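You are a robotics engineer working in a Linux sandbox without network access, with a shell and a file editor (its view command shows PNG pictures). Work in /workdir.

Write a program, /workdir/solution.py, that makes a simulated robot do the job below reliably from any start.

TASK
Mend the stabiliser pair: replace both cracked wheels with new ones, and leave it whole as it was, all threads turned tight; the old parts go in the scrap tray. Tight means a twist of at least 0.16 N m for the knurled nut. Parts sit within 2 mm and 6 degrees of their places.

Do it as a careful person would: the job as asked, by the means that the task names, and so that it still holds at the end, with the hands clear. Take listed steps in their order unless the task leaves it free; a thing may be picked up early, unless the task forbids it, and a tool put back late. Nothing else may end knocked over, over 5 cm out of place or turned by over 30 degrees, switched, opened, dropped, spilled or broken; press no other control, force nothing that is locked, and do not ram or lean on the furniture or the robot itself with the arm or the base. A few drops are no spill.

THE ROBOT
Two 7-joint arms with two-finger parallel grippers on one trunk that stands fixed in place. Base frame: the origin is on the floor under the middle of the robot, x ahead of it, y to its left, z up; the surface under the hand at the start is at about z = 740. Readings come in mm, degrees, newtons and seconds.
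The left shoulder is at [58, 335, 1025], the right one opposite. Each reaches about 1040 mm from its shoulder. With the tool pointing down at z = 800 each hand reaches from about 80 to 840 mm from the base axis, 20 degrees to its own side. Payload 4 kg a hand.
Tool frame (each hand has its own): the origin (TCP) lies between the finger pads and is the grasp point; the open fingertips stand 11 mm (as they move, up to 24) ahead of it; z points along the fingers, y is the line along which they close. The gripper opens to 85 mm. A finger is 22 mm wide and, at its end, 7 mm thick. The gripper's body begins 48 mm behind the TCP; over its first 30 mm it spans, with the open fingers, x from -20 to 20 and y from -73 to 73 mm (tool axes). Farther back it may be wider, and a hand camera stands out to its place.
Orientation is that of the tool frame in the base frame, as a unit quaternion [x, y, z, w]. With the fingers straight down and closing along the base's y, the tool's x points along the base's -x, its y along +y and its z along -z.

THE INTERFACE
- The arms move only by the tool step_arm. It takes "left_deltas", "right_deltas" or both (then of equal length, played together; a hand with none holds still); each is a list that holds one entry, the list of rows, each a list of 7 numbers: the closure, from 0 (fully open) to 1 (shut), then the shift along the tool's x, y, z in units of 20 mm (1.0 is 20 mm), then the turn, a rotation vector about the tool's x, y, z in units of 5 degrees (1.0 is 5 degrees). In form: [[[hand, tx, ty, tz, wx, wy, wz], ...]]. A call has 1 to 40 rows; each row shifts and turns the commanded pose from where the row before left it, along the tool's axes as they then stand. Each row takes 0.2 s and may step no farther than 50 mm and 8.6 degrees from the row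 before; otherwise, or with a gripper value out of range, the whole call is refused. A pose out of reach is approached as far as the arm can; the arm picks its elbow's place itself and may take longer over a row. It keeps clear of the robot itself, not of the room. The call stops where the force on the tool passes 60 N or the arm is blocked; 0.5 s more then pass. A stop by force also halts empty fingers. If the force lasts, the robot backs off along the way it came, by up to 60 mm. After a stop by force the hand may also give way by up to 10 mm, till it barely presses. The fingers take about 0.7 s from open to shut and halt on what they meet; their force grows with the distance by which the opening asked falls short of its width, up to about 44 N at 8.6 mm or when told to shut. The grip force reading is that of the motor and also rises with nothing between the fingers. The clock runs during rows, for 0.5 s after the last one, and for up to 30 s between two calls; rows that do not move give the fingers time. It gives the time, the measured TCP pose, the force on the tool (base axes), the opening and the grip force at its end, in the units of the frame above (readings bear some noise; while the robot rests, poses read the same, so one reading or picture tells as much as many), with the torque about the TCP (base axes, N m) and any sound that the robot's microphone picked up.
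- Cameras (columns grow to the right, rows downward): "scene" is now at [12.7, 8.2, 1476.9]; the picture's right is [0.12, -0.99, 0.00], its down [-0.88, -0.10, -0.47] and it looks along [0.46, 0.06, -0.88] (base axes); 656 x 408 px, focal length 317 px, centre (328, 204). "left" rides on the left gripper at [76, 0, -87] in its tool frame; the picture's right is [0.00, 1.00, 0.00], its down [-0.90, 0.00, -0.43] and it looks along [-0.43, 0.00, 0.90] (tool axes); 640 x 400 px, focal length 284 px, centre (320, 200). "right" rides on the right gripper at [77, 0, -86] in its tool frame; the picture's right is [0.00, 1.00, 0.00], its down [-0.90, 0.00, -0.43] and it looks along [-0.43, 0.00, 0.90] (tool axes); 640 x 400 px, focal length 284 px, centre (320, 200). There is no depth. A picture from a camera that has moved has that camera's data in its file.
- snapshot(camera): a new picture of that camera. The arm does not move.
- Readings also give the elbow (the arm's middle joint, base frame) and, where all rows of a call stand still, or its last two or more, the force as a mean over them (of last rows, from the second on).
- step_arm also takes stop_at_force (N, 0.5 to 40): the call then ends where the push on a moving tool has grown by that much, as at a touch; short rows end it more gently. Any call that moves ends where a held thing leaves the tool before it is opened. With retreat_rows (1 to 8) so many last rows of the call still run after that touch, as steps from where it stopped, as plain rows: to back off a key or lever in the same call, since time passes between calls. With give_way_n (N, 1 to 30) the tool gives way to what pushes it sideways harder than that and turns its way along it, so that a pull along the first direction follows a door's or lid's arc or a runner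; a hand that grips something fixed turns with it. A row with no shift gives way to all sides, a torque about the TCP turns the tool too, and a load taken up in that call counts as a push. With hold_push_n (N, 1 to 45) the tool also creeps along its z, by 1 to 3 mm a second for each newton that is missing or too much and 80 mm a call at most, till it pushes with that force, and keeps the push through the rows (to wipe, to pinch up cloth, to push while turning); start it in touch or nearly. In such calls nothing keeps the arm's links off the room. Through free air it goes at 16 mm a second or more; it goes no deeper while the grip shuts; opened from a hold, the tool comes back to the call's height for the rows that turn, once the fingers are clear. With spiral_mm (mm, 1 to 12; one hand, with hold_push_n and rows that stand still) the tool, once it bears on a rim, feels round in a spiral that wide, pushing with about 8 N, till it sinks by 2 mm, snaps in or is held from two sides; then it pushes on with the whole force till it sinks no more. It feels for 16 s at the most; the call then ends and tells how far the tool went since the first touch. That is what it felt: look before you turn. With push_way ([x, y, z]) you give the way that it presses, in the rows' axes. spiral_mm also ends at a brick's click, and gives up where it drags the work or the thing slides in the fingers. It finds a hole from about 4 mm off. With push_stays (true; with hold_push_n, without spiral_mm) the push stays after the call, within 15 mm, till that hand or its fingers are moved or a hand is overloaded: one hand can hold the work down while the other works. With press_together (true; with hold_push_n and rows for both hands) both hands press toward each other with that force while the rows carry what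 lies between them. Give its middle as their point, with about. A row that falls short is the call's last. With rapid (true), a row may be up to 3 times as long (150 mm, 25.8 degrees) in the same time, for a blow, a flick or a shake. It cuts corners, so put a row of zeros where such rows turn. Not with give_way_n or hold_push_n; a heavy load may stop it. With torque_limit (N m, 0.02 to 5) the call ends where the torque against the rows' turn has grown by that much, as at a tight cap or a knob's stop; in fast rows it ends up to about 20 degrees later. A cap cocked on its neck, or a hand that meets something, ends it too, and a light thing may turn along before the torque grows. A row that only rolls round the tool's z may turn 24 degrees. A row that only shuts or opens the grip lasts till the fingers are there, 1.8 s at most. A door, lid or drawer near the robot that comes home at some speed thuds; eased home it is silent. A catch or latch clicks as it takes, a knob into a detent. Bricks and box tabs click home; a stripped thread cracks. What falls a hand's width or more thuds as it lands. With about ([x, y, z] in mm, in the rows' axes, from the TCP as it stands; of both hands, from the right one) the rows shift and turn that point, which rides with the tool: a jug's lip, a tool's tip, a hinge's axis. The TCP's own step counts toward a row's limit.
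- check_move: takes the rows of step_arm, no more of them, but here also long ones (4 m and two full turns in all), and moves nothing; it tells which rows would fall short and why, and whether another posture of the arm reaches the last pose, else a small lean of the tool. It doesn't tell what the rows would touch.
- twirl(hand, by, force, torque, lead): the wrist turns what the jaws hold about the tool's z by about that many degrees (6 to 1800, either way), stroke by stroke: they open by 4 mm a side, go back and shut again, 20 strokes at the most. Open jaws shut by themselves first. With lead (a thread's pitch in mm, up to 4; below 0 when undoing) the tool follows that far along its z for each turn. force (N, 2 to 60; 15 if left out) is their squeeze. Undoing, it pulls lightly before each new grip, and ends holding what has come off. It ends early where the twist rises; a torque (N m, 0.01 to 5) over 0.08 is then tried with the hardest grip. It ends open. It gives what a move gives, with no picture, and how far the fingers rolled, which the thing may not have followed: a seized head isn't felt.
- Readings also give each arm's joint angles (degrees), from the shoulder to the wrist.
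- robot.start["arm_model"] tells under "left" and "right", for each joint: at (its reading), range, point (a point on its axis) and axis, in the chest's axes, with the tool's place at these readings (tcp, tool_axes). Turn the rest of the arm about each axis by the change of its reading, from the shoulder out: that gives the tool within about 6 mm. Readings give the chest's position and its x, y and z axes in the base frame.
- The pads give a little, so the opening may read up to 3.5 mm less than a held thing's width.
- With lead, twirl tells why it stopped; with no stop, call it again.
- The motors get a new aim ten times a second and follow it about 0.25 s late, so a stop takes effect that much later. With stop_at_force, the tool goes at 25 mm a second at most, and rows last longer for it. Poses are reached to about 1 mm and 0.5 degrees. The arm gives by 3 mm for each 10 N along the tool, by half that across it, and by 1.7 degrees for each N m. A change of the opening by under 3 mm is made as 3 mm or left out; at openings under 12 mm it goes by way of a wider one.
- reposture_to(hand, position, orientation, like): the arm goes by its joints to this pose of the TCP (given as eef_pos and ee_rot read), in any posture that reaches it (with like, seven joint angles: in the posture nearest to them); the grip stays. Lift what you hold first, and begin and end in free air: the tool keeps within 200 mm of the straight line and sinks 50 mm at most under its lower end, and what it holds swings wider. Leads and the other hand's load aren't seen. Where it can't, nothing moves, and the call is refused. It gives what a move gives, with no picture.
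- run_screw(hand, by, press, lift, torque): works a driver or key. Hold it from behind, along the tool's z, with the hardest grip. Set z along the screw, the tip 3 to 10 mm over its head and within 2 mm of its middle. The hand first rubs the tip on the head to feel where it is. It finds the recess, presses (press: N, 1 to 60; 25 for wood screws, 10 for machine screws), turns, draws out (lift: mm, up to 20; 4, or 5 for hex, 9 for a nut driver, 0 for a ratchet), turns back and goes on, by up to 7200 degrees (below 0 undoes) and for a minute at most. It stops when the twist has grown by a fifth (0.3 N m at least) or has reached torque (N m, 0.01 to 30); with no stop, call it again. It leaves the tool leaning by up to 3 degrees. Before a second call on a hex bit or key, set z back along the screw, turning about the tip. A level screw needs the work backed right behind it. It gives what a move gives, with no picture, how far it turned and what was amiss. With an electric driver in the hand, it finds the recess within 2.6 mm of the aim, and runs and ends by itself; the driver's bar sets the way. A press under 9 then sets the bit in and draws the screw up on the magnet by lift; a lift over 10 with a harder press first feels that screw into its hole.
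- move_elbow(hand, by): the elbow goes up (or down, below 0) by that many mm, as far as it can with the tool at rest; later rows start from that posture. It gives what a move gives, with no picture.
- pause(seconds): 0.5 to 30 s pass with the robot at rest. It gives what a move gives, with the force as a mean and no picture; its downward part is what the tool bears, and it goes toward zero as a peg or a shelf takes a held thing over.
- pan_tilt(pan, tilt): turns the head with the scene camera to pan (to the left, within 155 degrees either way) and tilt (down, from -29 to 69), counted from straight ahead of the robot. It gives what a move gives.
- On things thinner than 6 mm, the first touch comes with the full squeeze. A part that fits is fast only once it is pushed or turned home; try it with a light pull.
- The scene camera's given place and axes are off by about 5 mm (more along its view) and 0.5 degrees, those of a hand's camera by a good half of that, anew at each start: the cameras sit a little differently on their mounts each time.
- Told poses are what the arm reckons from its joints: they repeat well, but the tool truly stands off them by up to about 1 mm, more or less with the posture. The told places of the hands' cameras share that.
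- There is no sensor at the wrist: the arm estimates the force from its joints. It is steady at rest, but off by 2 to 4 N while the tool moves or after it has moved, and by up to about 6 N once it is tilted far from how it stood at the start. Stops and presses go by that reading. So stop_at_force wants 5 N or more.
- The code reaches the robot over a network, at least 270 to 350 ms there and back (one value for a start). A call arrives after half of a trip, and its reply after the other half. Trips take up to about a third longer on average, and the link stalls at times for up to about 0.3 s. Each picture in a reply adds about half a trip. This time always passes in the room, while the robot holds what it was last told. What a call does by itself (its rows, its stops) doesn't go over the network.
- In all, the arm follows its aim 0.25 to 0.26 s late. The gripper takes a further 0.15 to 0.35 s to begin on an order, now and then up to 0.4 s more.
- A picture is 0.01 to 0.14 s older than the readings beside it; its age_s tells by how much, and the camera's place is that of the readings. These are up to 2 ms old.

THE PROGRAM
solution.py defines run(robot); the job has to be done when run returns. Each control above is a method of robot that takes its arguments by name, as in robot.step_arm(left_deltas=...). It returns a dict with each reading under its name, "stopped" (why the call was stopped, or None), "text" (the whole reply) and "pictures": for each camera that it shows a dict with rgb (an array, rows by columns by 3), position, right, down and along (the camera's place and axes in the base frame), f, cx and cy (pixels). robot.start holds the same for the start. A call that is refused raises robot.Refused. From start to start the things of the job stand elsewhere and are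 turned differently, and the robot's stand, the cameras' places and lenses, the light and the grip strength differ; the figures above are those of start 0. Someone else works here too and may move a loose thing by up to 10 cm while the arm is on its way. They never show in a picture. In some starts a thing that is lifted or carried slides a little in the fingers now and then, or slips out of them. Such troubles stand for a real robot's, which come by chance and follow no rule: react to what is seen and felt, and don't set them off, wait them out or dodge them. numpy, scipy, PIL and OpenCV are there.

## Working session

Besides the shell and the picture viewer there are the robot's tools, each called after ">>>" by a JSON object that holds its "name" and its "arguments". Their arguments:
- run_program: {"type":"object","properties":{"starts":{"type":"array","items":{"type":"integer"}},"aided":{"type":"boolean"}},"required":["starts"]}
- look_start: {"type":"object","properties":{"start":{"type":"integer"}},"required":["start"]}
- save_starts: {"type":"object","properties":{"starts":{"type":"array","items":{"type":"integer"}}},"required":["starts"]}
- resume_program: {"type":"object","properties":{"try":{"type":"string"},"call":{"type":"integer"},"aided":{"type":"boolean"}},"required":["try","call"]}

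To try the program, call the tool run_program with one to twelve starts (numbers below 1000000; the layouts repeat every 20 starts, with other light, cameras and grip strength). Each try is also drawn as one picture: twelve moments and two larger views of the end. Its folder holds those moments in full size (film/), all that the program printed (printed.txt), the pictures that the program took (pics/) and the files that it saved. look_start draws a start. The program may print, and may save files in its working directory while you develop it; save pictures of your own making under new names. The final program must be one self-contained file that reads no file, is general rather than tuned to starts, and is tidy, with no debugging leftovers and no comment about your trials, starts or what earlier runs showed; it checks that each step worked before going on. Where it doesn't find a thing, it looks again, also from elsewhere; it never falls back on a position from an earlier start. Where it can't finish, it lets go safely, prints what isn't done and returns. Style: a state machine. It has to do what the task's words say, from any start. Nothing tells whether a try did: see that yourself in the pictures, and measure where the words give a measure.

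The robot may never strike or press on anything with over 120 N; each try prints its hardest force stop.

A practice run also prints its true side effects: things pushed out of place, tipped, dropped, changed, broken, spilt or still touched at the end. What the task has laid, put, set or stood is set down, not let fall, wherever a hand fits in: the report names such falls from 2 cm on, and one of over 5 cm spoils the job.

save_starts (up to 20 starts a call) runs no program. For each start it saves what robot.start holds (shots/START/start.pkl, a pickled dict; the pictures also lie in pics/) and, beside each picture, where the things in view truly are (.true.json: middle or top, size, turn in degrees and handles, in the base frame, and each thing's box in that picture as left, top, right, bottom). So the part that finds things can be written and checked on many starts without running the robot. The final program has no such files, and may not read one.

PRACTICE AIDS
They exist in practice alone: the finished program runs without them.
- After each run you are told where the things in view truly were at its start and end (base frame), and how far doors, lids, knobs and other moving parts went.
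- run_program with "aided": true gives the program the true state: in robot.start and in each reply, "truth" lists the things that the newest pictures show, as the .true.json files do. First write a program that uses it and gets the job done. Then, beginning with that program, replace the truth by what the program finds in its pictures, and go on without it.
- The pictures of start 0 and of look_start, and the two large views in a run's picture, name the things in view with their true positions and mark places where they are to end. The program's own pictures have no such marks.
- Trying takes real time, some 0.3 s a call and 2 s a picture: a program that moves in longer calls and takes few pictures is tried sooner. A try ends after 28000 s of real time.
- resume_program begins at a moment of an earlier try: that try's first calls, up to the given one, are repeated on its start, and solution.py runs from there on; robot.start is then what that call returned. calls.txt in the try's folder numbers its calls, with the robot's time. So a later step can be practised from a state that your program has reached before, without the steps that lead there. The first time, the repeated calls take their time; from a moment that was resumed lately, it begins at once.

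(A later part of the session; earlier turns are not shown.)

```bash
cd /workdir; cat src/e_job.py
```

```text
# ---------------------------------------------------------------- the job

class State(Enum):
    SURVEY = auto()
    CALIBRATE = auto()
    LOCATE = auto()
    CHOOSE = auto()
    SEARCH = auto()
    GRIP = auto()
    UNSCREW = auto()
    LIFT = auto()
    PARK = auto()
    SCRAP = auto()
    SLIDE_ON = auto()
    TIGHTEN = auto()
    PRESS = auto()
    RECOVER = auto()
    INSPECT = auto()
    FINISH = auto()
    DONE = auto()


@dataclass
class Step:
    part: Part
    goal: State
    false_leads: list = field(default_factory=list)     # places where a closer look did not show the part
    failed_aims: list = field(default_factory=list)     # at which the hand did not get hold of it

    def __str__(self):
        verb = {State.PARK: "take off", State.SCRAP: "scrap", State.SLIDE_ON: "fit"}[self.goal]
        return f"{verb} the {self.part}"

    def doubts(self, pose):
        return (sum(gap(pose.origin, place) < 12 for place in self.false_leads) > 1
                or sum(gap(pose.origin, aim) < 25 for aim in self.failed_aims) > 4)

    def dislike(self, aim):
        """A cost for aims like those that have failed."""
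        misses = [(aim - failed + 90) % 180 - 90 for failed in self.failed_aims if gap(aim, failed) < 30]
        return sum(400 * np.exp(-np.sum((miss / [6, 6, 20, 25, 12, 12]) ** 2)) for miss in misses)


class Job:
    """The state machine: each state is a method that returns the next state."""

    ATTEMPTS = 10
    CARRY = 128.0             # above the table, for the underside of a load or for the fingertips
    STROKE = 300.0
    RUN_DOWN_TWIST = 0.25
    TIGHT_TWIST = 0.18

    def __init__(self, robot):
        self.robot = robot
        self.left, self.right = Hand(robot, "left"), Hand(robot, "right")
        self.hand = self.right
        self.head = robot.start["head pan, tilt"]
        self.scene_fix = np.zeros(6)
        self.bench = self.first_view = None
        self.steps = []
        self.mishaps = self.inspections = 0
        self.resume = State.SURVEY

    def run(self):
        state = State.SURVEY
        while state is not State.DONE:
            if state in (State.SURVEY, State.CALIBRATE, State.LOCATE, State.CHOOSE):
                self.resume = state
            try:
                state = getattr(self, state.name.lower())()
            except (Mishap, Failure, self.robot.Refused) as trouble:
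                print(f"{state.name.capitalize()}: {trouble}.")
                self.mishaps += 1
                if state is State.FINISH:
                    state = State.DONE
                elif isinstance(trouble, Failure) or self.mishaps >= self.ATTEMPTS:
                    state = State.FINISH
                else:
                    state = State.RECOVER
        if not self.bench:
            print("Not done: the whole job, as the stabiliser pair was not found.")
        for step in self.steps:
            print(f"Not done: {step}.")

    @property
    def step(self):
        return self.steps[0]

    @property
    def part(self):
        return self.step.part

    def step_done(self):
        self.steps.pop(0)
        self.mishaps = 0
        return State.CHOOSE

    # -- getting about

    def go(self, aim):
        """Take the working hand to an aim, over the parts and in front of the leaflet."""
        hand, frame = self.hand, self.bench.frame
        height = self.bench.table + self.CARRY + (hand.load.kind.grip if hand.load else 24)
        if gap(hand.aim, aim) > 120:
            for end in (hand.aim, aim):
                depth = frame.local(end[:3])[0]
                if depth > 130:
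                    corner = at_height(end[:3] - frame.axes[:, 0] * (depth - 90), height)
                    hand.travel(np.append(corner, end[3:]), height)
        hand.travel(aim, height)

    def rest(self):
        """Take the working hand to its side, high above the table."""
        if self.bench:
            self.go(self.hand.home)
            if self.hand.contorted:
                self.hand.go_home()

    def use(self, hand):
        """Make a hand the working one, with the other one out of its way."""
        if hand is not self.hand:
            self.rest()
            self.hand = hand

    def use_hand_for(self, place):
        """Use a hand that reaches a place and the part's goal; of two such, the one on the part's side."""
        part = self.part
        left_first = part.kind is NEW_WHEEL or part.kind is not OLD_WHEEL and part.axle.name == "left"
        hands = (self.left, self.right) if left_first else (self.right, self.left)
        self.use(min(hands, key=lambda hand: (not hand.reaches(place), not hand.reaches(self.goal_place()),
                                              hand.overreach(hand.aim_at(place)))))

    def goal_place(self):
        """Where the TCP is when the part lies in the tray or sits on its axle."""
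        part, bench = self.part, self.bench
        under = bench.slot(part) if self.step.goal is State.SCRAP else bench.seat(part.axle, part.kind).origin
        return under + UP * part.kind.grip

    def unease(self, aim, opening):
        """A measure of how little room an aim leaves the hand, and how much it asks of the arm."""
        hand = self.hand
        return (self.bench.crowding(tool_pose(aim).place(hand_hull(opening)), self.part)
                + 100 * hand.overreach(aim) + abs(aim[3] - hand.yaw_at(aim)) / 20 + 3 * np.abs(aim[4:]).sum())

    # -- looking

    def scene_views(self):
        """Views of the scene camera with the hands out of the way, straight on first."""
        self.rest()
        pan, tilt = self.head
        for turn, nod in ((0, 0), (25, -6), (-25, -6), (0, -15)):
            self.robot.pan_tilt(pan=pan + turn, tilt=tilt + nod)
            yield View(self.robot.snapshot(camera="scene")["pictures"]["scene"], self.scene_fix)

    def locate_tray(self):
        for view in self.scene_views():
            tray = find_tray(view, self.bench.frame.origin, wood_colour([view], self.bench.bare_points))
            if tray:
                self.bench.tray = tray
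                return
        raise Mishap("the scrap tray is not in view")

    def confirm(self, part, slack, complaint):
        """Look whether a part is where it should be, and take its place from the picture."""
        seen = seen_at([self.hand.look()], part.kind, part.pose, slack)
        if not seen:
            part.sure = False
            raise Mishap(f"the {part} {complaint}")
        if not part.mounted:
            part.pose = seen

    def touch_cap(self, axle, force=6.0):
        """Push on a fitted cap with shut fingers. Gives the TCP's height at the end."""
        hand = self.hand
        hand.shut()
        self.go(hand.aim_at(at_height(axle.reckoned[hand.side], self.bench.table + STACK_TOP + 40)))
        hand.feel_down(28 + 0.6 * force, force)
        return hand.tool.origin[2]

    # -- states: getting to know the bench

    def survey(self):
        """Find the axles and list the steps."""
        for hand in (self.left, self.right):
            with suppress(Mishap):
                hand.travel(hand.home, hand.home[2])
            hand.go_home()
        for view in self.scene_views():
            caps = find_axles(view)
            if caps:
                break
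        else:
            raise Mishap("the axles are not in view")
        self.first_view = view
        bench = self.bench = Bench(*caps)
        self.steps = [Step(bench.part(kind, axle), State.SCRAP if kind is OLD_WHEEL else State.PARK)
                      for axle in bench.axles for kind in (CAP, NUT, COLLAR, OLD_WHEEL)]
        self.steps += [Step(bench.part(kind, axle), State.SLIDE_ON)
                       for kind in (NEW_WHEEL, COLLAR, NUT, CAP) for axle in bench.axles]
        return State.CALIBRATE

    def calibrate(self):
        """Tie all three cameras to the caps, whose height is felt."""
        bench = self.bench
        caps = np.array([bench.seat(axle, CAP).place(CAP.middle) for axle in bench.axles])
        sightings = [(self.first_view, k, pixel) for k, pixel in enumerate(self.first_view.project(caps))]
        for hand in (self.left, self.right):
            self.use(hand)
            caps = self.calibrate_hand(caps)
        self.scene_fix = fit_mount(sightings, caps, (0.1, 0.1), (5, 0.5))[0]
        for axle, cap in zip(bench.axles, caps):
            axle.place = cap
        for part in bench.parts:
            if part.mounted:
                part.pose, part.sure = bench.seat(part.axle, part.kind), True
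        return State.LOCATE

    def calibrate_hand(self, caps):
        hand, bench = self.hand, self.bench
        hand.open(WIDE)
        middle, views, sightings, levels = caps.mean(0), [], [], []
        for place, rise, twist in ((middle, 120, 290), (middle, 60, 215), (middle, 120, 140),
                                   (middle, 60, 65), (caps[1], 50, 110), (caps[0], 50, 110)):
            self.go(hand.aim_at(hand.within_reach(place + UP * rise), twist + 7 * self.mishaps))
            views.append(hand.look())
        hand.wood = wood_colour(views, bench.bare_points)
        for view, (k, cap) in product(views, enumerate(caps)):
            for spot in islice(spots([view], CAP, cap, 40), 1):
                pose, quality = fit([view], CAP.contours, Pose.upright(spot - CAP.middle), (5, 4, 0, 0))
                if quality > 0.6 and view.sees(pose.place(CAP_SHAPE)).all():
                    sightings.append((view, k, view.project(pose.place(CAP.middle))))
        if len(sightings) < 7:
            raise Mishap(f"the {hand.side} camera does not see the caps well")
        _, caps, _ = fit_mount(sightings, caps, (30, 10), (4, 0.4))
        for axle, cap in zip(bench.axles, caps):
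            axle.reckoned[hand.side] = cap
            if hand.reaches(cap + UP * 50):
                axle.cap_touch[hand.side] = self.touch_cap(axle)
                levels.append(axle.cap_touch[hand.side] - finger_tips(0) - STACK_TOP)
        if not levels or np.ptp(levels) > 2 or abs(levels[0] - bench.table) > 12:
            raise Mishap(f"the {hand.side} hand does not feel the caps where they show")
        bench.table = np.mean(levels)
        caps[:, 2] = bench.table + CAP.seat + CAP.middle[2]
        hand.fix, caps, miss = fit_mount(sightings, caps, (30, 0.2), (4, 0.4))
        if miss > 2.5:
            raise Mishap(f"the views of the {hand.side} camera disagree")
        for axle, cap in zip(bench.axles, caps):
            axle.reckoned[hand.side] = cap
        return caps

    def locate(self):
        """Find the tray and, roughly, the new wheels."""
        bench = self.bench
        self.locate_tray()
        missing = [part for part in bench.parts if not part.pose]
        for view in self.scene_views():
            for place in spots([view], NEW_WHEEL, bench.frame.origin + NEW_WHEEL.middle, 700):
                start = Pose.upright(place - NEW_WHEEL.middle)
                pose, quality = fit([view], NEW_WHEEL.contours[:1], start, (5, 0, 0, 0), (3, 2))
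                if quality > 0.65 and not bench.explains(place, missing[0]):
                    missing.pop(0).pose = pose
                    if not missing:
                        return State.CHOOSE
        raise Mishap("the new wheels are not in view")

    # -- states: taking a part

    def choose(self):
        """Set about the next step."""
        if not self.steps:
            return State.INSPECT
        part = self.part
        if not part.sure:
            return State.SEARCH
        if self.step.goal is State.SCRAP:
            self.locate_tray()
        self.use_hand_for(part.pose.place(UP * part.kind.grip))
        if part.mounted:
            part.pose.origin[:2] = part.axle.reckoned[self.hand.side][:2]
        return State.GRIP

    def search(self):
        """Look for the part where it was last, then ever farther from there."""
        part, bench, last = self.part, self.bench, self.part.pose
        raster = bench.frame.place(lattice((-130, 0, 130), range(-450, 451, 150), (0,)))
        for around in [last.origin, *sorted(raster, key=lambda place: gap(place, last.origin))]:
            views = self.look_over(around)
            perch = bench.perch(part, self.hand.side)
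            perched = gap(last.origin, perch.origin) < 40 and seen_at(views, part.kind, perch)
            for pose in chain([perch] if perched else [], bench.sightings(part, views, around)):
                if not self.step.doubts(pose):
                    if part.kind is NUT and last.tilt > 80 and pose.axis @ last.axis < -0.5:
                        pose = pose.inverted(NUT.height)      # both its faces look alike
                    part.mounted = gap(pose.origin, perch.origin) < 5 and pose.tilt < 15
                    part.pose, part.sure = perch if part.mounted else pose, True
                    return State.CHOOSE
        raise Failure(f"the {part} is nowhere in view")

    def look_over(self, place):
        """Views of the table round a place from three sides, taken from in front of the leaflet."""
        frame = self.bench.frame
        depth, across, _ = frame.local(place)
        lookout = frame.place([min(depth, 130), across, 130 + 1.75 * self.part.kind.radius])
        self.use_hand_for(lookout)
        views = []
        for twist in (60, 180, 300):
            self.go(self.hand.aim_at(self.hand.within_reach(lookout), twist))
            self.hand.open(WIDE)
            views.append(self.hand.look())
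        return views

    def grip(self):
        """Bring the open fingers round the part and shut them."""
        hand, part, step = self.hand, self.part, self.step
        opening = part.kind.width + 16
        aim, _ = min(hand.aims_to_grip(part), default=(None, 0),
                     key=lambda way: way[1] + self.unease(way[0], opening) + step.dislike(way[0]))
        if aim is None:
            raise Failure(f"the {part} lies so that it cannot be gripped")
        step.failed_aims.append(aim)
        self.go(raised(aim, 60))
        hand.open(opening)
        if not part.mounted:
            before = part.pose.origin
            step.false_leads.append(before)
            self.confirm(part, 3, "is no longer there")
            step.false_leads.pop()
            aim[:3] += part.pose.origin - before
        hand.move(raised(aim, 45))
        if hand.feel_down(45):
            if hand.aim[2] > aim[2] + 3:
                part.sure = False
                raise Mishap(f"the fingers met something by the {part}")
            hand.rise(3)
        hand.settle()
        if part.kind is NUT and part.mounted:
            return State.UNSCREW
        hand.take(part)
        return State.LIFT

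    def regrip_nut(self, yaw):
        """Open, roll the wrist to a yaw and take the nut again."""
        hand, nut = self.hand, self.part
        hand.open(NUT.width + 13)
        hand.roll(yaw - hand.aim[3])
        hand.move(np.array([*nut.pose.place(UP * NUT.grip), yaw, 0, 0]))
        hand.settle()
        hand.take(nut)

    def unscrew(self):
        """Undo the nut stroke by stroke, until it follows a light pull."""
        hand, nut = self.hand, self.part
        lead, free = PITCH * self.STROKE / 360, self.bench.table + THREAD_START
        for _ in range(14):
            self.regrip_nut(hand.yaw_at(nut.pose.origin, 175) - self.STROKE / 2)
            if nut.pose.origin[2] >= free:
                before = hand.tool.origin[2]
                hand.rise(4.0)
                if hand.tool.origin[2] > before + 2.5:
                    return State.LIFT
                hand.rise(-4.0)
            hand.roll(self.STROKE, lead)
            nut.pose.origin[2] = min(nut.pose.origin[2] + lead, free)
        raise Mishap(f"the {nut} does not come off")

    def lift(self):
        """Draw the part off its axle, or off whatever it lies on."""
        hand, part = self.hand, self.part
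        self.step.failed_aims.clear()
        self.step.false_leads.clear()
        if part.mounted:
            clear = self.bench.table + AXLE_TOP + 8
            if part.kind is CAP:
                hand.rise(clear + 6 - hand.carried.origin[2], 3.0)
                if hand.carried.origin[2] < clear:
                    hand.rise(9, 3.0)
            else:
                hand.rise(clear - hand.carried.origin[2], 5.0, stop_at_force=25)
            if hand.carried.origin[2] < clear - 5:
                raise Mishap(f"the {part} sticks on its axle")
        else:
            hand.rise(15, 8.0)
        part.mounted = False
        if self.step.goal is State.SLIDE_ON and (part.pose.tilt > 1 or abs(hand.bend) > SLIGHT_LEAN):
            raise Mishap(f"the {part} is held askew and is put down first")
        if self.step.goal is not State.PARK and not hand.reaches(self.goal_place()):
            raise Mishap(f"the {part} is put down for the other hand to take")
        return self.step.goal

    # -- states: putting it down

    def way_down(self, place):
        """The best aim for putting the load on a place, and its unease."""
        aims = [self.hand.aim_for_load(place, twist) for twist in range(35, 326, 15)]
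        return min(((aim, self.unease(aim, self.part.kind.width + 16)) for aim in aims),
                   key=lambda choice: choice[1])

    def set_down(self, place):
        """Put the load on a place and let go of it. False if it met no footing there."""
        hand, part = self.hand, self.part
        aim, _ = self.way_down(place)
        self.go(raised(aim, 42))
        if not hand.feel_down(50) or hand.aim[2] > aim[2] + 12:
            return False
        part.pose = hand.carried
        part.sure = part.pose.tilt < 4
        hand.open(part.kind.width + 16)
        hand.rise(60, 15.0)
        if part.sure:
            part.pose = Pose.upright(at_height(part.pose.origin, place[2]))
            self.confirm(part, 5, "does not stand where it was put")
        return True

    def parking_places(self):
        """Free places on the table for the load, the handiest first."""
        hand, grip = self.hand, UP * self.part.kind.grip
        takers = [each for each in (self.left, self.right) if each.reaches(self.goal_place())]
        places = [place for place in self.bench.free_spots(self.part)
                  if not hand.overreach(hand.aim_at(place + grip))
                  and any(taker.reaches(place + grip) for taker in takers)]
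        if abs(hand.bend) < 3:
            return places
        return sorted(places[:120:4], key=lambda place: self.way_down(place)[1] + gap(place, places[0]) / 5)

    def park(self):
        """Put the load on a free piece of the table."""
        hand, part = self.hand, self.part
        for looks_left in (2, 1, 0):
            places = self.parking_places()
            if not places:
                raise Failure("there is no room on the table")
            self.go(righted(raised(self.way_down(places[0])[0], self.CARRY)))
            if not looks_left or is_bare(hand.look(), places[0], room_for(part.kind), hand.wood):
                if self.set_down(places[0]):
                    return self.step_done() if self.step.goal is State.PARK else State.CHOOSE
            self.bench.unfit.append(places[0])
        raise Mishap(f"the {part} finds no footing on the table")

    def scrap(self):
        """Lay the old wheel in the tray."""
        bench, wheel = self.bench, self.part
        if not self.set_down(bench.slot(wheel)):
            raise Mishap(f"the {wheel} finds no footing in the tray")
        self.locate_tray()
        if not bench.in_tray(wheel):
            raise Mishap(f"the {wheel} does not lie in the tray")
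        return self.step_done()

    def slide_on(self):
        """Put the load over its axle and let it down till it bears."""
        hand, part, top = self.hand, self.part, self.bench.table + AXLE_TOP
        perch = self.bench.perch(part, hand.side)
        self.go(hand.aim_for_load(at_height(perch.origin, top + 11)))
        hand.settle()
        for allowance in (4.5, 4.5, 12, 12):
            hand.feel_down(hand.carried.origin[2] - perch.origin[2] + 6)
            if hand.carried.origin[2] < min(perch.origin[2] + allowance, top - 4):
                break
            hand.play([STILL] * 3, hand.aim, hold_push_n=8, spiral_mm=4)
        else:
            raise Mishap(f"the {part} does not go on")
        if part.kind is NUT and hand.carried.origin[2] < perch.origin[2] - 4.5:
            hand.grasp = hand.grasp.inverted(NUT.height)
            hand.rise(30, 5.0)
            raise Mishap(f"the {part} does not take the thread this way up")
        part.pose, part.mounted = perch, True
        if part.kind is NUT:
            return State.TIGHTEN
        hand.open(part.kind.width + 20)
        if part.kind is CAP:
            return State.PRESS
        hand.rise(60, 15.0)
        self.confirm(part, 1, "is not on its seat")
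        return self.step_done()

    def tighten(self):
        """Run the nut down stroke by stroke, until it sits on the collar and takes a firm twist."""
        hand, nut = self.hand, self.part
        seat = self.bench.table + NUT.seat
        start = hand.yaw_at(nut.pose.origin, 175) + self.STROKE / 2
        for _ in range(14):
            self.regrip_nut(start)
            hand.rise(-1.2)
            stopped = hand.roll(-self.STROKE, -PITCH * self.STROKE / 360, torque_limit=self.RUN_DOWN_TWIST)
            nut.pose.origin[2] = max(nut.pose.origin[2] - PITCH * (start - hand.aim[3]) / 360, seat)
            if (stopped or nut.pose.origin[2] == seat) and all(
                    self.twist_taken() > self.TIGHT_TWIST for _ in range(2)):
                if nut.pose.origin[2] > seat + 2.5:
                    raise Mishap(f"the {nut} jams above its seat")
                nut.pose.origin[2] = seat
                return self.step_done()
        raise Mishap(f"the {nut} does not get tight")

    def twist_taken(self):
        """Turn the nut on with the full grip, and give the twist over that of the empty hand."""
        hand = self.hand

        def twist():
            readings = []
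            for _ in range(6):
                hand.roll(-8)
                readings.append(hand.read("torque")[2])
            return np.mean(readings)

        self.regrip_nut(hand.yaw_at(hand.aim, 175) + 60)
        hand.roll(-30)
        loaded = twist()
        hand.open(NUT.width + 13)
        hand.roll(60)
        hand.roll(-12)
        return loaded - twist()

    def press(self):
        """Push the cap home, and feel that it stands as high as it stood before."""
        hand, cap = self.hand, self.part
        hand.rise(32, 15.0)
        for force in (32, 40, 40):
            self.touch_cap(cap.axle, force)
            proud = self.touch_cap(cap.axle) - cap.axle.cap_touch[hand.side]
            if proud < -3:
                cap.sure = False
                raise Mishap(f"the {cap} is not on it")
            if proud < 0.6:
                cap.pose = self.bench.seat(cap.axle, CAP, hand.side)
                return self.step_done()
        raise Mishap(f"the {cap} does not go home")

    # -- states: mending and ending

    def let_go(self):
        """Part the fingers a little more than the present part is wide."""
        if self.steps:
            self.hand.open(max(self.hand.asked, self.part.kind.width + 16))

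    def recover(self):
        """Free the hand, so that the step can begin anew."""
        holding = self.hand.load and not self.hand.load.mounted
        if not holding:
            self.let_go()
        if self.hand.contorted:
            self.rest()
        return State.PARK if holding else self.resume

    def inspect(self):
        """Look the work over, and list again what has not held."""
        bench, hand = self.bench, self.right
        self.use(hand)
        self.locate_tray()
        for kind, goal in ((OLD_WHEEL, State.SCRAP), (CAP, State.SLIDE_ON)):
            for axle in bench.axles:
                part = bench.part(kind, axle)
                self.go(hand.aim_at(hand.within_reach(part.pose.origin + UP * (kind.grip + 90))))
                hand.open(WIDE)
                part.sure = bool(seen_at([hand.look()], kind, part.pose, 5))
                if not part.sure or (kind is OLD_WHEEL and not bench.in_tray(part)):
                    self.steps.append(Step(part, goal))
        self.inspections += 1
        return State.CHOOSE if self.steps and self.inspections < 3 else State.FINISH

    def finish(self):
        """Lower whatever is still held till it bears, let go, and take the hands clear."""
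        hand = self.hand
        if hand.load and not hand.load.mounted:
            with suppress(Mishap, self.robot.Refused):
                if not any(self.set_down(place) for place in self.parking_places()[:30:10]):
                    self.go(hand.aim_for_load(self.bench.frame.origin + UP * self.CARRY))
                    hand.feel_down(self.CARRY)
        self.let_go()
        self.rest()
        return State.DONE


def run(robot):
    Job(robot).run()
```

```bash
cd /workdir; cat src/b_vision.py; cat src/z_dev.py; cat w/ed.py
```

```text
# ---------------------------------------------------------------- seeing

class View:
    """A picture and its camera; `fix` is a shift and a turn that correct the camera's mount."""

    def __init__(self, picture, fix=(0, 0, 0, 0, 0, 0), blockers=()):
        self.rgb = picture["rgb"]
        self.focal = picture["f"]
        self.centre = np.array([picture["cx"], picture["cy"]]) - 0.5
        self.told_place = np.array(picture["position"], float)
        self.told_axes = from_rotvec(to_rotvec(
            np.column_stack([picture["right"], picture["down"], picture["along"]])))
        self.blockers = blockers
        self.correct(fix)

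    def correct(self, fix):
        self.place = self.told_place + self.told_axes @ np.asarray(fix[:3], float)
        self.axes = self.told_axes @ from_rotvec(np.asarray(fix[3:], float))

    def project(self, points):
        q = (np.asarray(points, float) - self.place) @ self.axes
        return q[..., :2] / np.maximum(q[..., 2:], 1.0) * self.focal + self.centre

    @cached_property
    def clear(self):
        """1 where the picture shows the room, 0 at its border and on the hand itself."""
        mask = np.zeros(self.rgb.shape[:2], np.float32)
        mask[3:-3, 3:-3] = 1
        for points in self.blockers:
            cv2.fillConvexPoly(mask, cv2.convexHull(self.project(points).astype(np.int32)), 0)
        return mask

    @cached_property
    def tints(self):
        """Colour measures: logarithmic ones hardly change with the light, linear ones place edges truly."""
        smooth = np.moveaxis(cv2.GaussianBlur(self.rgb.astype(np.float32), (0, 0), 0.7), 2, 0)
        r, g, b = np.log(smooth + 8)
        tints = {"blue": b - r, "brass": g - b, "red": r - g, "grey": 2 * (b - r) - 0.5 * g,
                 "dark": -np.max([r, g, b], 0), "any": g}
        r, g, b = smooth
        return tints | {"navy": (0.6 * b - r) / 40, "gold": (r + g - 2.4 * b) / 80,
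                        "slate": (4.5 * b - r - 4 * g) / 150, "rim": (r - g) / 60}

    @staticmethod
    def sample(image, pixels):
        pixels = np.atleast_3d(pixels).astype(np.float32)
        return cv2.remap(image, pixels[..., 0], pixels[..., 1], cv2.INTER_LINEAR)

    def facing(self, pose):
        """The cosine of the angle between a thing's axis and the way to the camera."""
        way = self.place - pose.origin
        return pose.axis @ way / np.linalg.norm(way)

    def sees(self, points):
        return self.sample(self.clear, self.project(points).reshape(1, -1, 2))[0] > 0.99

    def plan(self, tint, grid):
        """A tint at a grid of points, and which of these points are in view."""
        pixels = self.project(grid)
        return self.sample(self.tints[tint], pixels), self.sample(self.clear, pixels) > 0.99

    def usual(self, tint, grid):
        values, seen = self.plan(tint, grid)
        return np.median(values[seen]) if seen.any() else 0.0


def level_grid(centre, span, step):
    offsets = np.arange(-span, span + step / 2, step)
    dx, dy = np.meshgrid(offsets, offsets, indexing="ij")
    return np.stack([dx, dy, np.zeros_like(dx)], -1) + centre


def patch_score(view, kind, grid):
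    """How far a patch of the part's size and colour stands out at each point of a grid."""
    image, seen = view.plan(kind.colour, grid)

    def mean(size, least):
        disc = cv2.getStructuringElement(cv2.MORPH_ELLIPSE, (size, size)).astype(np.float32)
        disc /= disc.sum()
        share = cv2.filter2D(seen.astype(np.float32), -1, disc)
        total = cv2.filter2D(image * seen, -1, disc)
        return np.where(share > least, total / np.maximum(share, least), np.nan)

    outside = mean(5, 0.5)
    around = np.array([np.roll(outside, (round(11 * np.cos(a)), round(11 * np.sin(a))), (0, 1))
                       for a in np.radians(np.arange(0, 360, 45))])
    enough = np.isfinite(around).sum(0) >= 5
    rival = np.sort(np.nan_to_num(around, nan=-99), 0)[-3]
    return np.nan_to_num(np.where(enough, mean(11, 0.7) - rival, 0))


def ring_score(view, kind, grid):
    """How far each point of a grid is ringed by edges out to the part's radius."""
    image, seen = view.plan(kind.colour, grid)
    seen = cv2.erode(seen.astype(np.uint8), np.ones((5, 5), np.uint8))
    slope = cv2.Sobel(image, cv2.CV_32F, 0, 1) + 1j * cv2.Sobel(image, cv2.CV_32F, 1, 0)
    way = seen * slope ** 2 / (np.abs(slope) ** 2 + 0.1)
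    offset = level_grid(np.zeros(3), 62, 2.0) @ np.array([1, 1j, 0])
    band = (np.abs(offset) > 0.68 * kind.radius) & (np.abs(offset) < 1.05 * kind.radius)
    ring = band * np.exp(2j * np.angle(offset)) / band.sum()
    return sum(cv2.filter2D(part(way).astype(np.float32), -1, part(ring).astype(np.float32))
               for part in (np.real, np.imag))


def spots(views, kind, centre, span, rises=(0,), possible=lambda place: True):
    """Places on some levels over `centre` where most views suggest a part's middle, the best first."""
    if kind is OLD_WHEEL:
        scorer, step, floor = ring_score, 2.0, 0.12
    else:
        scorer, step = patch_score, kind.contours[0].points[:, 0].max() / 6
        floor = 0.4 if kind is NEW_WHEEL else 0.18
    peaks, places = [], []
    for rise in rises:
        grid = level_grid(centre + UP * rise, span + kind.radius, step)
        scores = np.sort([scorer(view, kind, grid) for view in views], 0).astype(np.float32)
        score = scores[(len(views) - 1) // 2]
        top = (score >= cv2.dilate(score, np.ones((11, 11), np.uint8))) & (score > floor)
        peaks += zip(score[top], grid[top])
    for _, place in sorted(peaks, key=lambda peak: -peak[0])[:600]:
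        if all(gap(place, other) > kind.radius for other in places) and possible(place):
            places.append(place)
            yield place


def outline(view, pose, points, count=64):
    """Evenly spread points of a convex shape's outline, and their outward normals in the picture."""
    pixels = view.project(pose.place(points))
    hull = cv2.convexHull(pixels.astype(np.float32), returnPoints=False).ravel()
    hull = np.append(hull, hull[0])
    sides = np.diff(pixels[hull], axis=0)
    lengths = np.linalg.norm(sides, axis=1) + 1e-9
    starts = np.cumsum(lengths) - lengths
    run = np.arange(count) * lengths.sum() / count
    k = np.searchsorted(starts, run, side="right") - 1
    share = ((run - starts[k]) / lengths[k])[:, None]
    normals = sides[k, ::-1] * [1, -1] / lengths[k, None]
    normals *= np.sign(np.sum((pixels[hull[k]] - pixels.mean(0)) * normals, 1))[:, None]
    return points[hull[k]] * (1 - share) + points[hull[k + 1]] * share, normals


def trace(view, contour, pose, reach):
    """Seek the picture's edge along each normal of an outline, up to `reach` pixels off."""
    points, normals = outline(view, pose, contour.points)
    seen = view.sees(pose.place(points))
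    pixels = view.project(pose.place(points))
    steps = np.arange(-reach - 1, reach + 1.01, 0.5)
    profile = view.sample(view.tints[contour.tint], pixels[:, None] + normals[:, None] * steps[:, None])
    fall = (profile[:, :-4] + profile[:, 1:-3] - profile[:, 3:-1] - profile[:, 4:]) / 2
    if contour.tint == "any":
        fall = np.abs(fall)
    k = np.clip(fall.argmax(1), 1, fall.shape[1] - 2)
    before, best, after = (fall[np.arange(k.size), k + d] for d in (-1, 0, 1))
    nudge = np.clip(0.5 * (before - after) / np.minimum(before - 2 * best + after, -1e-6), -1, 1)
    edges = pixels + normals * (steps[k + 2] + 0.5 * nudge)[:, None]
    weights = np.clip(best / 0.12 - 0.3, 0, 1)
    return view, points[seen], normals[seen], edges[seen], weights[seen]


def showing(views, contours, pose):
    return [(view, contour) for view in views for contour in contours
            if not contour.face or contour.face * view.facing(pose) > 0.45]


def fit(views, contours, start, slack, reaches=(7, 4, 2, 2)):
    """Fit a pose to the edges in some views.

    `slack` is how far it may be off: level, in height, in tilt and in yaw.
    Returns the pose and the share of its outlines that lies on edges.
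    """
    scale = np.array(slack, float)[[0, 0, 1, 2, 2, 3]]
    pivot = UP * contours[0].points[:, 2].mean()

    def posed(x):
        axes = from_rotvec(x[3:] * scale[3:]) @ start.axes
        return Pose(start.place(pivot) + x[:3] * scale[:3] - axes @ pivot, axes)

    def misses(x):
        pose = posed(x)
        return np.concatenate([np.sum((view.project(pose.place(points)) - edges) * normals, 1)
                               for view, points, normals, edges, _ in traces])

    x = np.zeros(6)
    for reach in reaches:
        pose = posed(x)
        traces = [trace(view, contour, pose, reach) for view, contour in showing(views, contours, pose)]
        weights = np.concatenate([t[4] for t in traces])
        if weights.size < 20:
            return start, 0.0
        x = least_squares(lambda x: np.append(misses(x) * weights, x), x,
                          loss="cauchy", f_scale=0.3 + reach / 6, max_nfev=15).x
    pose = posed(x)
    near = max(1.1, 0.6 * views[0].focal / np.linalg.norm(views[0].place - pose.origin))
    return pose, float(np.mean((np.abs(misses(x)) < near) * weights))


def resting_pose(views, kind, middle):
    """Of the poses in which a part may rest near a place, the one that explains most edges."""
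    best, evidence = None, -np.inf
    for tilt in kind.tilts:
        for bearing in range(0, 360, 60) if tilt % 180 else (0,):
            axes = turn_about("z", bearing) @ turn_about("y", tilt)
            pose, quality = fit(views, kind.contours, Pose(middle - axes @ kind.middle, axes),
                                (4, 5, 15, 15), (8, 4, 2, 2))
            support = (quality - 0.5) * len(showing(views, kind.contours, pose))
            if support > evidence:
                best, evidence = (pose, quality), support
    pose, quality = best
    if kind in (NUT, COLLAR) and pose.tilt > 90:
        pose = pose.inverted(kind.height)
    return Pose.along(pose.origin, pose.axis), quality


def wood_colour(views, points):
    """The tints that some views show at points of which most lie on the bare table."""
    seen = [view for view in views if view.sees(points).mean() > 0.1] or views
    return {tint: np.median([view.usual(tint, points[None]) for view in seen])
            for tint in ("red", "brass", "grey", "any")}


def wood_map(view, grid, wood):
    """Where a grid shows bare table."""
    bare = view.plan("any", grid)[1]
    for tint, margin in (("red", 0.07), ("brass", 0.085), ("any", 0.75)):
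        bare &= np.abs(cv2.medianBlur(view.plan(tint, grid)[0], 3) - wood[tint]) < margin
    return bare


def is_bare(view, place, radius, wood):
    """Whether a view shows nothing but table round a place."""
    offsets = level_grid(np.zeros(3), radius, 3.0)
    seen = view.plan("any", offsets + place)[1] & (np.linalg.norm(offsets, axis=-1) < radius)
    return wood_map(view, offsets + place, wood)[seen].sum() >= 0.85 * seen.sum()


def find_tray(view, centre, wood):
    """The tray's pose: a grey oblong with table all round it. None if there is none."""
    step = 5.0
    grid = level_grid(centre + UP * TRAY_RIM, 750, step)
    image, seen = view.plan("grey", grid)
    grey = np.clip((image - wood["grey"]) / 0.3, 0, 1) * seen
    bare = wood_map(view, grid, wood)
    like_tray, like_table = grey - bare / 2, np.maximum(bare, seen - grey)
    offsets = level_grid(np.zeros(3), 210, step)

    def mean(values, mask):
        return cv2.filter2D(values.astype(np.float32), -1, (mask / mask.sum()).astype(np.float32),
                            borderType=cv2.BORDER_CONSTANT)

    best, start = 1.62, None
    for yaw in range(-90, 90, 4):
        beyond = outside_box(offsets @ turn_about("z", yaw), 0, TRAY_HALF)
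        score = mean(like_tray, beyond < 0) + mean(like_table, (beyond > 5) & (beyond < 30))
        if score.max() > best:
            best = score.max()
            start = Pose.upright(at_height(grid[score == best][0], centre[2]), yaw)
    if start is None:
        return None
    pose, quality = fit([view], TRAY_CONTOURS, start, (10, 0, 0, 4), (4, 3, 2))
    return pose if quality > 0.3 else None


def finger_tips(opening):
    """How far the fingertips stand ahead of the TCP at an opening."""
    return np.sqrt(57.5 ** 2 - (opening / 2 - 5.5) ** 2) - 33.1


def hand_blockers(opening):
    """Convex pieces, in the tool frame, that cover the hand in its own camera's picture."""
    tip, inner = finger_tips(opening), opening / 2 - 0.5
    pad = lattice((-13, 13), (inner, inner + 9), (tip + 1, tip - 40))
    links = np.vstack([lattice((-15, 15), (inner + 2, inner + 17), (tip - 18, tip - 40)),
                       lattice((-21, 21), (inner + 2, inner + 34), (-30,)),
                       lattice((-21, 21), (10, inner + 40), (-60,))])
    palm = lattice((-30, 25), (-60, 60), (-44, -70))
    return [palm] + [piece * [1, side, 1] for piece in (pad, links) for side in (1, -1)]


# ================================================================ practice only
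import builtins, pickle, time, traceback, zlib
_log = open("log.txt", "w")
def log(*a): builtins.print(*a, file=_log, flush=True)
def print(*a): log("PRINT", *a)
def r1(v): return [round(float(x), 1) for x in v]
class Spy:
    def __init__(s, robot): s.r = robot; s.start = robot.start; s.Refused = robot.Refused; s.n = 0; s.t = 0; s.truth = []
    def __getattr__(s, name):
        def call(**k):
            rep = getattr(s.r, name)(**k); s.n += 1; s.t = rep.get("time_s", s.t); s.rep = rep
            extra = [x[:200] for x in rep["text"].split("\n") if not x.startswith(("left_", "right_", "chest", "head", "time_s", "truth", "stopped in", "stops so", "picture", "left joints", "right joints"))]
            if name == "step_arm":
                d = "left" if "left_deltas" in k else "right"; rows = np.array(k[d + "_deltas"][0])
                opts = {a: b for a, b in k.items() if not a.endswith("deltas")}
                log(f" {s.n} t{s.t:.0f} {d[0]} n{len(rows)} c{rows[0,0]:.2f} d{r1(rows[:,1:4].sum(0)*20)} w{rows[:,6].sum()*5:.0f}", opts or "", "p", rep[d + "_eef_pos"], "F", rep[d + "_wrist_force"], "T", rep[d + "_torque"][2], "o", rep[d + "_grip_width"], "q", [round(x) for x in rep[d + "_joint angles"]], (rep["stopped"] or "").split("): ")[-1][:32], extra or "")
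            else:
                log(f" {s.n} t{s.t:.0f} {name}", k if name != "check_move" else rep["text"][:200])
            if "truth" in rep and name == "snapshot":
                t = rep["truth"]; s.truth = t["things"] if isinstance(t, dict) else t
            return rep
        return call
_look = Hand.look
def look(self):
    v = _look(self); spy = self.robot
    with open("views.pkl", "ab") as f: pickle.dump((spy.n, self.side, self.fix, self.tool.origin, self.tool.axes, self.opening, spy.truth), f)
    return v
Hand.look = look
NAMES = {"new wheel": "new red wheel"}
def truth_of(kind, mid):
    t = [t for t in JOB.robot.truth if t["name"] == NAMES.get(kind.name, kind.name) and "centre" in t]
    return min(t, key=lambda t: np.linalg.norm(t["centre"] - mid)) if t else None
def versus(kind, pose):
    mid = pose.place(UP * kind.height / 2); t = truth_of(kind, mid)
    return f"at {r1(mid)} tilt {pose.tilt:.0f}" + (f" TRUE off {r1(t['centre'] - mid)} tilt {t['tilt']}" if t else "")
_fit, _last = fit, [0]
def fit(*a):
    r = _fit(*a); _last[0] = r; return r
_seen_at = seen_at
def seen_at(views, kind, pose, slack=1.0):
    r = _seen_at(views, kind, pose, slack); p, q = _last[0]
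    log("    SEEN", JOB.state, kind.name, bool(r), "q", round(q, 2), "shift", r1((p.origin - pose.origin)[:2]), versus(kind, p)); return r
_resting = resting_pose
def resting_pose(views, kind, middle):
    p, q = _resting(views, kind, middle)
    log("    rest", kind.name, "spot", r1(middle), "q", round(q, 2), versus(kind, p)); return p, q
_is_bare = is_bare
def is_bare(view, place, radius, wood):
    r = _is_bare(view, place, radius, wood)
    if not r: log("    NOTBARE", r1(place))
    return r
_find_tray = find_tray
def find_tray(*a):
    r = _find_tray(*a); log("    TRAY", r and (r1(r.origin), round(heading(r.axes[:, 0])), round(_last[0][1], 2))); return r
_fit_mount = fit_mount
def fit_mount(*a):
    r = _fit_mount(*a); log("    mount", len(a[0]), np.round(r[0], 2), np.round(r[1], 2).tolist(), round(r[2], 2)); return r
def _wrap(name):
    f = getattr(Job, name)
    def g(self):
        self.state = name
        log("==", name.upper(), self.steps[0] if self.steps else "", "t", self.robot.t)
        r = f(self)
        if name == "search": log("    FOUND", self.part.kind.name, "mounted" if self.part.mounted else "", versus(self.part.kind, self.part.pose))
        return r
    setattr(Job, name, g)
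for _s in State:
    if _s is not State.DONE: _wrap(_s.name.lower())
def peek(hand, tag):
    hand.look(); c = hand.carried; mid = c.place(UP * hand.load.kind.height / 2); t = truth_of(hand.load.kind, mid)
    if t: log("    HELD", tag, hand.load.kind.name, "off(tool)", r1((t["centre"] - mid) @ hand.tool.axes), "tilt", t["tilt"], "believed", round(c.tilt), "z", t["centre"][2])
PEEK = True
_feel = Hand.feel_down
def feel_down(self, *a):
    if self.load and PEEK and JOB.robot.truth: peek(self, "pre")
    r = _feel(self, *a)
    if self.load and JOB.state == "slide_on": log("    SLID", self.load.kind.name, r, round(self.carried.origin[2] - JOB.bench.perch(self.load, self.side).origin[2], 1))
    return r
Hand.feel_down = feel_down
_tt = Job.twist_taken
def twist_taken(self):
    r = _tt(self); log("    TWIST", round(r, 2), "nut z", round(self.part.pose.origin[2] - self.bench.table, 1)); return r
Job.twist_taken = twist_taken
def run(robot):
    global JOB, RNG
    RNG = np.random.default_rng(zlib.crc32(robot.start["pictures"]["scene"]["rgb"].tobytes()))
    JOB = job = Job(Spy(robot))
    try:
        job.run()
    except Exception:
        log(traceback.format_exc()); builtins.print(traceback.format_exc()[-300:])
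    builtins.print("end t", job.robot.t, "calls", job.robot.n, "left", len(job.steps))
def sub(path, old, new):
    path='/workdir/src/'+path; s=open(path).read(); assert s.count(old)==1,(path,old[:60],s.count(old)); open(path,'w').write(s.replace(old,new))
def between(path,a,b,new):
    path='/workdir/src/'+path; s=open(path).read(); i=s.index(a); j=s.index(b,i); open(path,'w').write(s[:i]+new+s[j:])
A,B,C,D,E,Z='a_parts.py','b_vision.py','c_hands.py','d_bench.py','e_job.py','z_dev.py'
```

```bash
cd /workdir; grep -n PRINT runs/020_start51/log.txt | head -30; wc -l runs/020_start51/log.txt; cat w/t21.py
```

```text
385:PRINT Lift: the new wheel of the right axle is held askew and is put down first.
414:PRINT Park: the new wheel of the right axle finds no footing on the table.
417:PRINT Park: there is no room on the table.
428:PRINT Not done: fit the new wheel of the right axle.
429:PRINT Not done: fit the new wheel of the left axle.
430:PRINT Not done: fit the axle collar of the right axle.
431:PRINT Not done: fit the axle collar of the left axle.
432:PRINT Not done: fit the knurled nut of the right axle.
433:PRINT Not done: fit the knurled nut of the left axle.
434:PRINT Not done: fit the end cap of the right axle.
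435:PRINT Not done: fit the end cap of the left axle.
435 runs/020_start51/log.txt
exec(open('w/lib.py').read())
class R: start=pickle.load(open('shots/1/start.pkl','rb'))
j=Job(R); b=j.bench=Bench(np.array([395,-185,852.]),np.array([395,-15,852.])); b.tray=Pose.upright([409,-482,740],-118)
ax=b.axles[0]
b.part(OLD_WHEEL,ax).pose=Pose.upright([469,-508,744]); b.part(NEW_WHEEL,ax).pose=b.seat(ax,NEW_WHEEL); b.part(NUT,ax).pose=Pose.upright([454,-298,740]); b.part(CAP,ax).pose=Pose.upright([394,-289,740])
p=b.part(COLLAR,ax); p.pose=Pose.upright([330.6,-145.8,740]); p.mounted=False; j.steps=[Step(p,State.SLIDE_ON)]
for op in (42,):
    C=sorted([(c+j.unease(a,op),tuple(a)) for a,c in j.hand.aims_to_grip(p)])
    for c,a in C[:4]:
        a=np.array(a); pts=tool_pose(a).place(hand_hull(op))
        print(op,round(c),a.round(),[round(g,1) for g in (np.maximum(bs,pts[:,2]-t).min() for bs,t in b.solids(pts,p)) if g<10])
M=metas('016_start21'); v=view(M[243]); print(heading(v.tool.axes[:,0]))
g=level_grid(np.array([350,-146,760.]),40,0.5); im=np.dstack([v.sample(v.rgb[...,c].astype(np.float32),v.project(g)) for c in range(3)])
print([int(x) for x in im[60:100:2,20,0]-im[60:100:2,20,2]], g[60:100:2,20,0])
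```

```bash
cd /workdir; sed -n 362,428p runs/020_start51/log.txt | cut -c1-260
```

```text
 305 t753 l n15 c0.00 d[0.0, 0.0, 0.0] w-120  p [525.2, 209.8, 969.6] F [-0.7, -0.2, 0.0] T -0.11 o 85.1 q [31, 28, 26, 86, -13, 69, -108]  
 306 t753 snapshot {'camera': 'left'}
    rest new wheel spot [682.0, 211.0, 769.9] q 1.0 at [687.5, 209.8, 758.4] tilt 1
    FOUND new wheel  at [687.4, 209.8, 758.4] tilt 0
== CHOOSE fit the new wheel of the right axle t 752.8
== GRIP fit the new wheel of the right axle t 752.8
 307 t758 l n3 c0.00 d[10.6, -38.6, 78.6] w0  p [485.3, 210.0, 890.9] F [-0.8, 0.6, 0.6] T 0.06 o 85.1 q [33, 29, 25, 102, -15, 53, -107]  
 308 t759 l n4 c0.00 d[8.5, 4.0, 0.0] w-27  p [484.7, 219.3, 891.5] F [-1.7, -0.5, 0.4] T -0.02 o 85.1 q [37, 29, 32, 102, -19, 53, -128]  
 309 t761 l n3 c0.00 d[0.0, 0.0, 0.0] w0  p [484.5, 219.0, 891.6] F [0.2, 0.0, 0.8] T 0.01 o 85.1 q [12, 20, 11, 122, -46, 29, -95]  
 310 t762 l n3 c0.00 d[0.0, 0.0, 0.0] w-0  p [484.5, 219.3, 891.3] F [-0.5, -0.1, 1.0] T 0.0 o 85.1 q [37, 29, 32, 103, -19, 53, -128]  
 311 t764 l n5 c0.00 d[-130.3, 144.5, 0.0] w0  p [679.7, 218.3, 891.6] F [-1.2, 0.8, 0.0] T -0.02 o 85.1 q [22, 53, 30, 56, -24, 77, -129]  
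 312 t766 l n3 c0.00 d[0.0, 0.0, 0.0] w0  p [679.7, 218.5, 891.3] F [-0.8, -0.4, 2.1] T 0.21 o 85.1 q [12, 41, 18, 83, -41, 48, -106]  
 313 t768 l n2 c0.00 d[18.6, 0.0, 41.8] w0  p [680.2, 218.3, 846.5] F [-1.5, -0.3, 0.9] T 0.26 o 85.1 q [11, 44, 15, 86, -44, 42, -102]  
 314 t770 l n1 c0.39 d[0.0, 0.0, 0.0] w0  p [680.1, 218.3, 846.3] F [-1.5, -0.4, 0.8] T 0.26 o 52.4 q [11, 44, 15, 86, -44, 42, -102]  
 315 t770 snapshot {'camera': 'left'}
    SEEN grip new wheel True q 1.0 shift [0.7, -0.9] at [688.1, 208.9, 758.4] tilt 0
 316 t772 l n1 c0.39 d[5.1, -0.1, 14.2] w0  p [680.6, 218.3, 830.5] F [-1.2, -0.2, 1.9] T 0.34 o 52.4 q [10, 46, 14, 86, -45, 41, -100]  
 317 t775 l n15 c0.39 d[18.3, 0.0, 41.1] w0 {'stop_at_force': 7.0} p [680.7, 218.0, 786.7] F [-0.3, 0.3, 3.7] T 0.11 o 52.4 q [9, 50, 12, 87, -48, 36, -96]  
 318 t776 l n1 c0.39 d[1.0, -0.4, 0.1] w-0  p [679.7, 217.9, 786.0] F [0.6, -0.6, 3.7] T 0.03 o 52.4 q [9, 50, 12, 88, -48, 35, -96]  
 319 t777 l n1 c0.39 d[0.5, 0.1, -0.1] w-0  p [679.8, 218.8, 785.8] F [0.2, -0.1, 2.3] T 0.06 o 52.4 q [9, 50, 12, 88, -48, 35, -96]  
 320 t779 l n1 c1.00 d[0.0, 0.0, 0.0] w0  p [679.9, 218.7, 786.0] F [0.1, -0.3, 2.3] T 0.06 o 35.3 q [9, 50, 12, 88, -48, 35, -96]  
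== LIFT fit the new wheel of the right axle t 779.3
 321 t780 l n2 c1.00 d[-6.1, 0.0, -13.7] w0  p [679.2, 218.4, 801.5] F [0.3, 1.2, -2.6] T -0.14 o 35.3 q [9, 48, 13, 87, -47, 37, -98]  
PRINT Lift: the new wheel of the right axle is held askew and is put down first.
== RECOVER fit the new wheel of the right axle t 780.5
== PARK fit the new wheel of the right axle t 780.5
 322 t782 l n3 c1.00 d[-46.3, 0.0, -103.9] w0  p [679.7, 218.9, 915.4] F [0.5, -0.6, -0.7] T 0.08 o 35.3 q [13, 39, 19, 82, -40, 51, -109]  
 323 t784 l n3 c1.00 d[0.0, 0.0, 0.0] w-0  p [680.0, 219.4, 915.4] F [-0.8, 1.4, -1.3] T 0.02 o 35.3 q [22, 52, 30, 54, -23, 80, -130]  
 324 t786 l n5 c1.00 d[130.8, -145.0, 0.0] w0  p [483.5, 218.1, 914.1] F [0.6, 0.7, -1.3] T 0.09 o 35.3 q [37, 27, 33, 101, -17, 56, -130]  
 325 t787 l n3 c1.00 d[0.0, 0.0, 0.0] w0  p [483.7, 218.2, 914.4] F [-0.4, -0.2, -0.3] T 0.13 o 35.3 q [14, 17, 14, 120, -42, 33, -100]  
 326 t789 l n3 c1.00 d[0.0, 0.0, 0.0] w-0  p [484.4, 218.1, 914.5] F [-2.1, -1.2, -0.8] T 0.19 o 35.3 q [36, 27, 31, 100, -16, 57, -131]  
 327 t796 l n30 c1.00 d[-134.2, 142.6, -0.6] w240  p [268.8, -203.2, 913.8] F [-0.2, 0.8, -0.5] T -0.1 o 35.3 q [54, 45, -30, 69, 22, 71, 24]  
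 328 t796 snapshot {'camera': 'left'}
 329 t797 l n1 c1.00 d[0.0, 0.0, 0.6] w0  p [269.0, -202.9, 913.2] F [-0.5, 0.8, -0.9] T -0.13 o 35.3 q [54, 45, -30, 69, 22, 71, 24]  
 330 t799 l n3 c1.00 d[0.0, 0.0, 0.0] w0  p [269.2, -203.2, 913.0] F [-1.8, -0.6, -1.3] T -0.07 o 35.3 q [70, 61, -18, 37, 27, 105, 27]  
 331 t800 l n3 c1.00 d[34.6, 0.0, 78.0] w0  p [269.4, -203.0, 828.4] F [-0.9, -0.2, 0.1] T -0.09 o 35.3 q [70, 65, -18, 44, 27, 94, 24]  
 332 t802 l n17 c1.00 d[20.3, 0.0, 45.7] w0 {'stop_at_force': 7.0} p [269.2, -203.0, 819.3] F [-0.8, 0.0, 1.7] T 0.06 o 35.3 q [70, 66, -18, 45, 27, 94, 24] the force on the tool changed by 
 333 t804 l n3 c1.00 d[-38.6, 0.0, -87.0] w0  p [269.1, -202.8, 914.7] F [-0.9, -0.7, -0.9] T -0.16 o 35.3 q [70, 61, -17, 37, 26, 105, 28]  
 334 t805 l n3 c1.00 d[0.0, 0.0, 0.0] w-0  p [268.4, -202.8, 914.2] F [-0.4, 0.9, -0.8] T 0.05 o 35.3 q [55, 45, -28, 69, 21, 71, 25]  
 335 t809 l n15 c1.00 d[-525.3, -197.4, -0.6] w-41  p [460.0, 338.1, 914.5] F [-0.6, -1.3, 0.0] T -0.08 o 35.3 q [-13, 22, -16, 106, 8, 53, 61]  
 336 t809 snapshot {'camera': 'left'}
 337 t810 l n1 c1.00 d[0.0, 0.0, 0.6] w0  p [459.9, 338.4, 914.9] F [-1.0, -0.8, -0.7] T -0.14 o 35.3 q [-13, 22, -16, 106, 8, 53, 61]  
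 338 t813 l n3 c1.00 d[0.0, 0.0, 0.0] w0  p [460.1, 338.1, 914.1] F [-2.2, -0.2, -0.8] T -0.23 o 35.3 q [7, 31, -9, 97, 25, 70, 39]  
 339 t814 l n3 c1.00 d[34.6, 0.0, 78.0] w0  p [459.6, 338.8, 828.4] F [-1.5, -0.5, 0.2] T -0.22 o 35.3 q [8, 39, -8, 102, 28, 58, 33]  
 340 t816 l n17 c1.00 d[20.3, 0.0, 45.7] w0 {'stop_at_force': 7.0} p [459.4, 338.5, 819.2] F [-0.8, 0.1, 1.3] T 0.1 o 35.3 q [9, 40, -7, 102, 28, 57, 32] the force on the tool changed by 
 341 t818 l n3 c1.00 d[-38.7, 0.0, -87.1] w0  p [459.5, 338.5, 914.6] F [-0.9, -0.4, -1.8] T -0.11 o 35.3 q [7, 31, -9, 97, 25, 70, 39]  
 342 t819 l n3 c1.00 d[0.0, 0.0, 0.0] w-0  p [459.2, 338.4, 914.9] F [-0.7, -0.4, -1.3] T 0.12 o 35.3 q [-13, 22, -16, 106, 8, 52, 61]  
 343 t821 l n3 c1.00 d[-80.4, 24.7, -0.6] w-11  p [401.2, 399.7, 914.9] F [0.3, 0.1, 0.2] T 0.04 o 35.3 q [-22, 16, -13, 115, 5, 49, 63]  
 344 t822 l n1 c1.00 d[0.0, 0.0, 0.6] w0  p [401.4, 399.5, 914.4] F [0.2, 0.1, -0.1] T 0.01 o 35.3 q [-22, 16, -13, 115, 5, 49, 63]  
 345 t823 l n3 c1.00 d[0.0, 0.0, 0.0] w0  p [401.4, 399.3, 914.3] F [-0.8, -0.8, -2.0] T -0.09 o 35.3 q [0, 25, -7, 107, 23, 66, 38]  
 346 t825 l n3 c1.00 d[34.6, 0.0, 78.0] w0  p [400.9, 399.5, 829.3] F [-0.4, 0.1, -0.6] T -0.12 o 35.3 q [1, 34, -5, 112, 27, 53, 31]  
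 347 t827 l n17 c1.00 d[20.3, 0.0, 45.7] w0 {'stop_at_force': 7.0} p [401.4, 399.7, 819.3] F [-0.2, -0.3, 2.2] T -0.08 o 35.3 q [1, 36, -5, 112, 27, 51, 30] the force on the tool changed by 
PRINT Park: the new wheel of the right axle finds no footing on the table.
== RECOVER fit the new wheel of the right axle t 826.9
== PARK fit the new wheel of the right axle t 826.9
PRINT Park: there is no room on the table.
== FINISH fit the new wheel of the right axle t 826.9
 348 t829 l n3 c1.00 d[-38.6, 0.0, -87.0] w0  p [401.6, 400.1, 914.5] F [-2.4, -0.1, -1.3] T -0.17 o 35.3 q [0, 25, -7, 106, 23, 66, 38]  
 349 t830 l n3 c1.00 d[0.0, 0.0, 0.0] w-0  p [401.6, 398.7, 913.9] F [-0.3, 0.1, -0.1] T 0.05 o 35.3 q [-21, 16, -12, 116, 4, 49, 64]  
 350 t834 l n12 c1.00 d[435.7, 50.2, -0.6] w62  p [387.9, -61.0, 916.2] F [-0.8, 0.7, -1.6] T -0.07 o 35.3 q [31, 38, -32, 84, 22, 64, 51]  
 351 t836 l n3 c1.00 d[0.0, 0.0, 0.0] w0  p [389.6, -60.9, 916.3] F [-1.9, -0.6, -0.9] T -0.01 o 35.3 q [50, 45, -22, 72, 34, 84, 41]  
 352 t844 l n40 c1.00 d[48.3, 0.0, 108.8] w0 {'stop_at_force': 7.0} p [389.0, -60.8, 811.0] F [-1.4, -0.9, 2.6] T 0.04 o 35.3 q [51, 53, -20, 78, 37, 72, 35] the force on the tool changed by 
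 353 t846 l n1 c0.39 d[0.0, 0.0, 0.0] w0  p [389.0, -60.8, 811.0] F [-1.5, -0.9, 2.6] T 0.04 o 52.9 q [51, 53, -20, 78, 37, 72, 35]  
 354 t848 l n3 c0.39 d[-32.7, 0.0, -73.6] w0  p [388.1, -61.1, 891.4] F [-0.4, -1.5, 0.7] T 0.13 o 52.9 q [50, 46, -22, 74, 34, 81, 39]  
 355 t849 l n3 c0.39 d[0.0, 0.0, 0.0] w-0  p [388.7, -61.1, 890.5] F [0.1, 0.5, 1.8] T -0.01 o 52.9 q [32, 40, -32, 86, 23, 61, 50]  
 356 t854 l n14 c0.39 d[-458.0, -150.5, -118.5] w-89  p [440.7, 469.1, 1011.0] F [-1.1, 0.8, 0.8] T 0.06 o 52.9 q [-24, 15, -5, 95, 2, 69, 49]  
PRINT Not done: fit the new wheel of the right axle.
```

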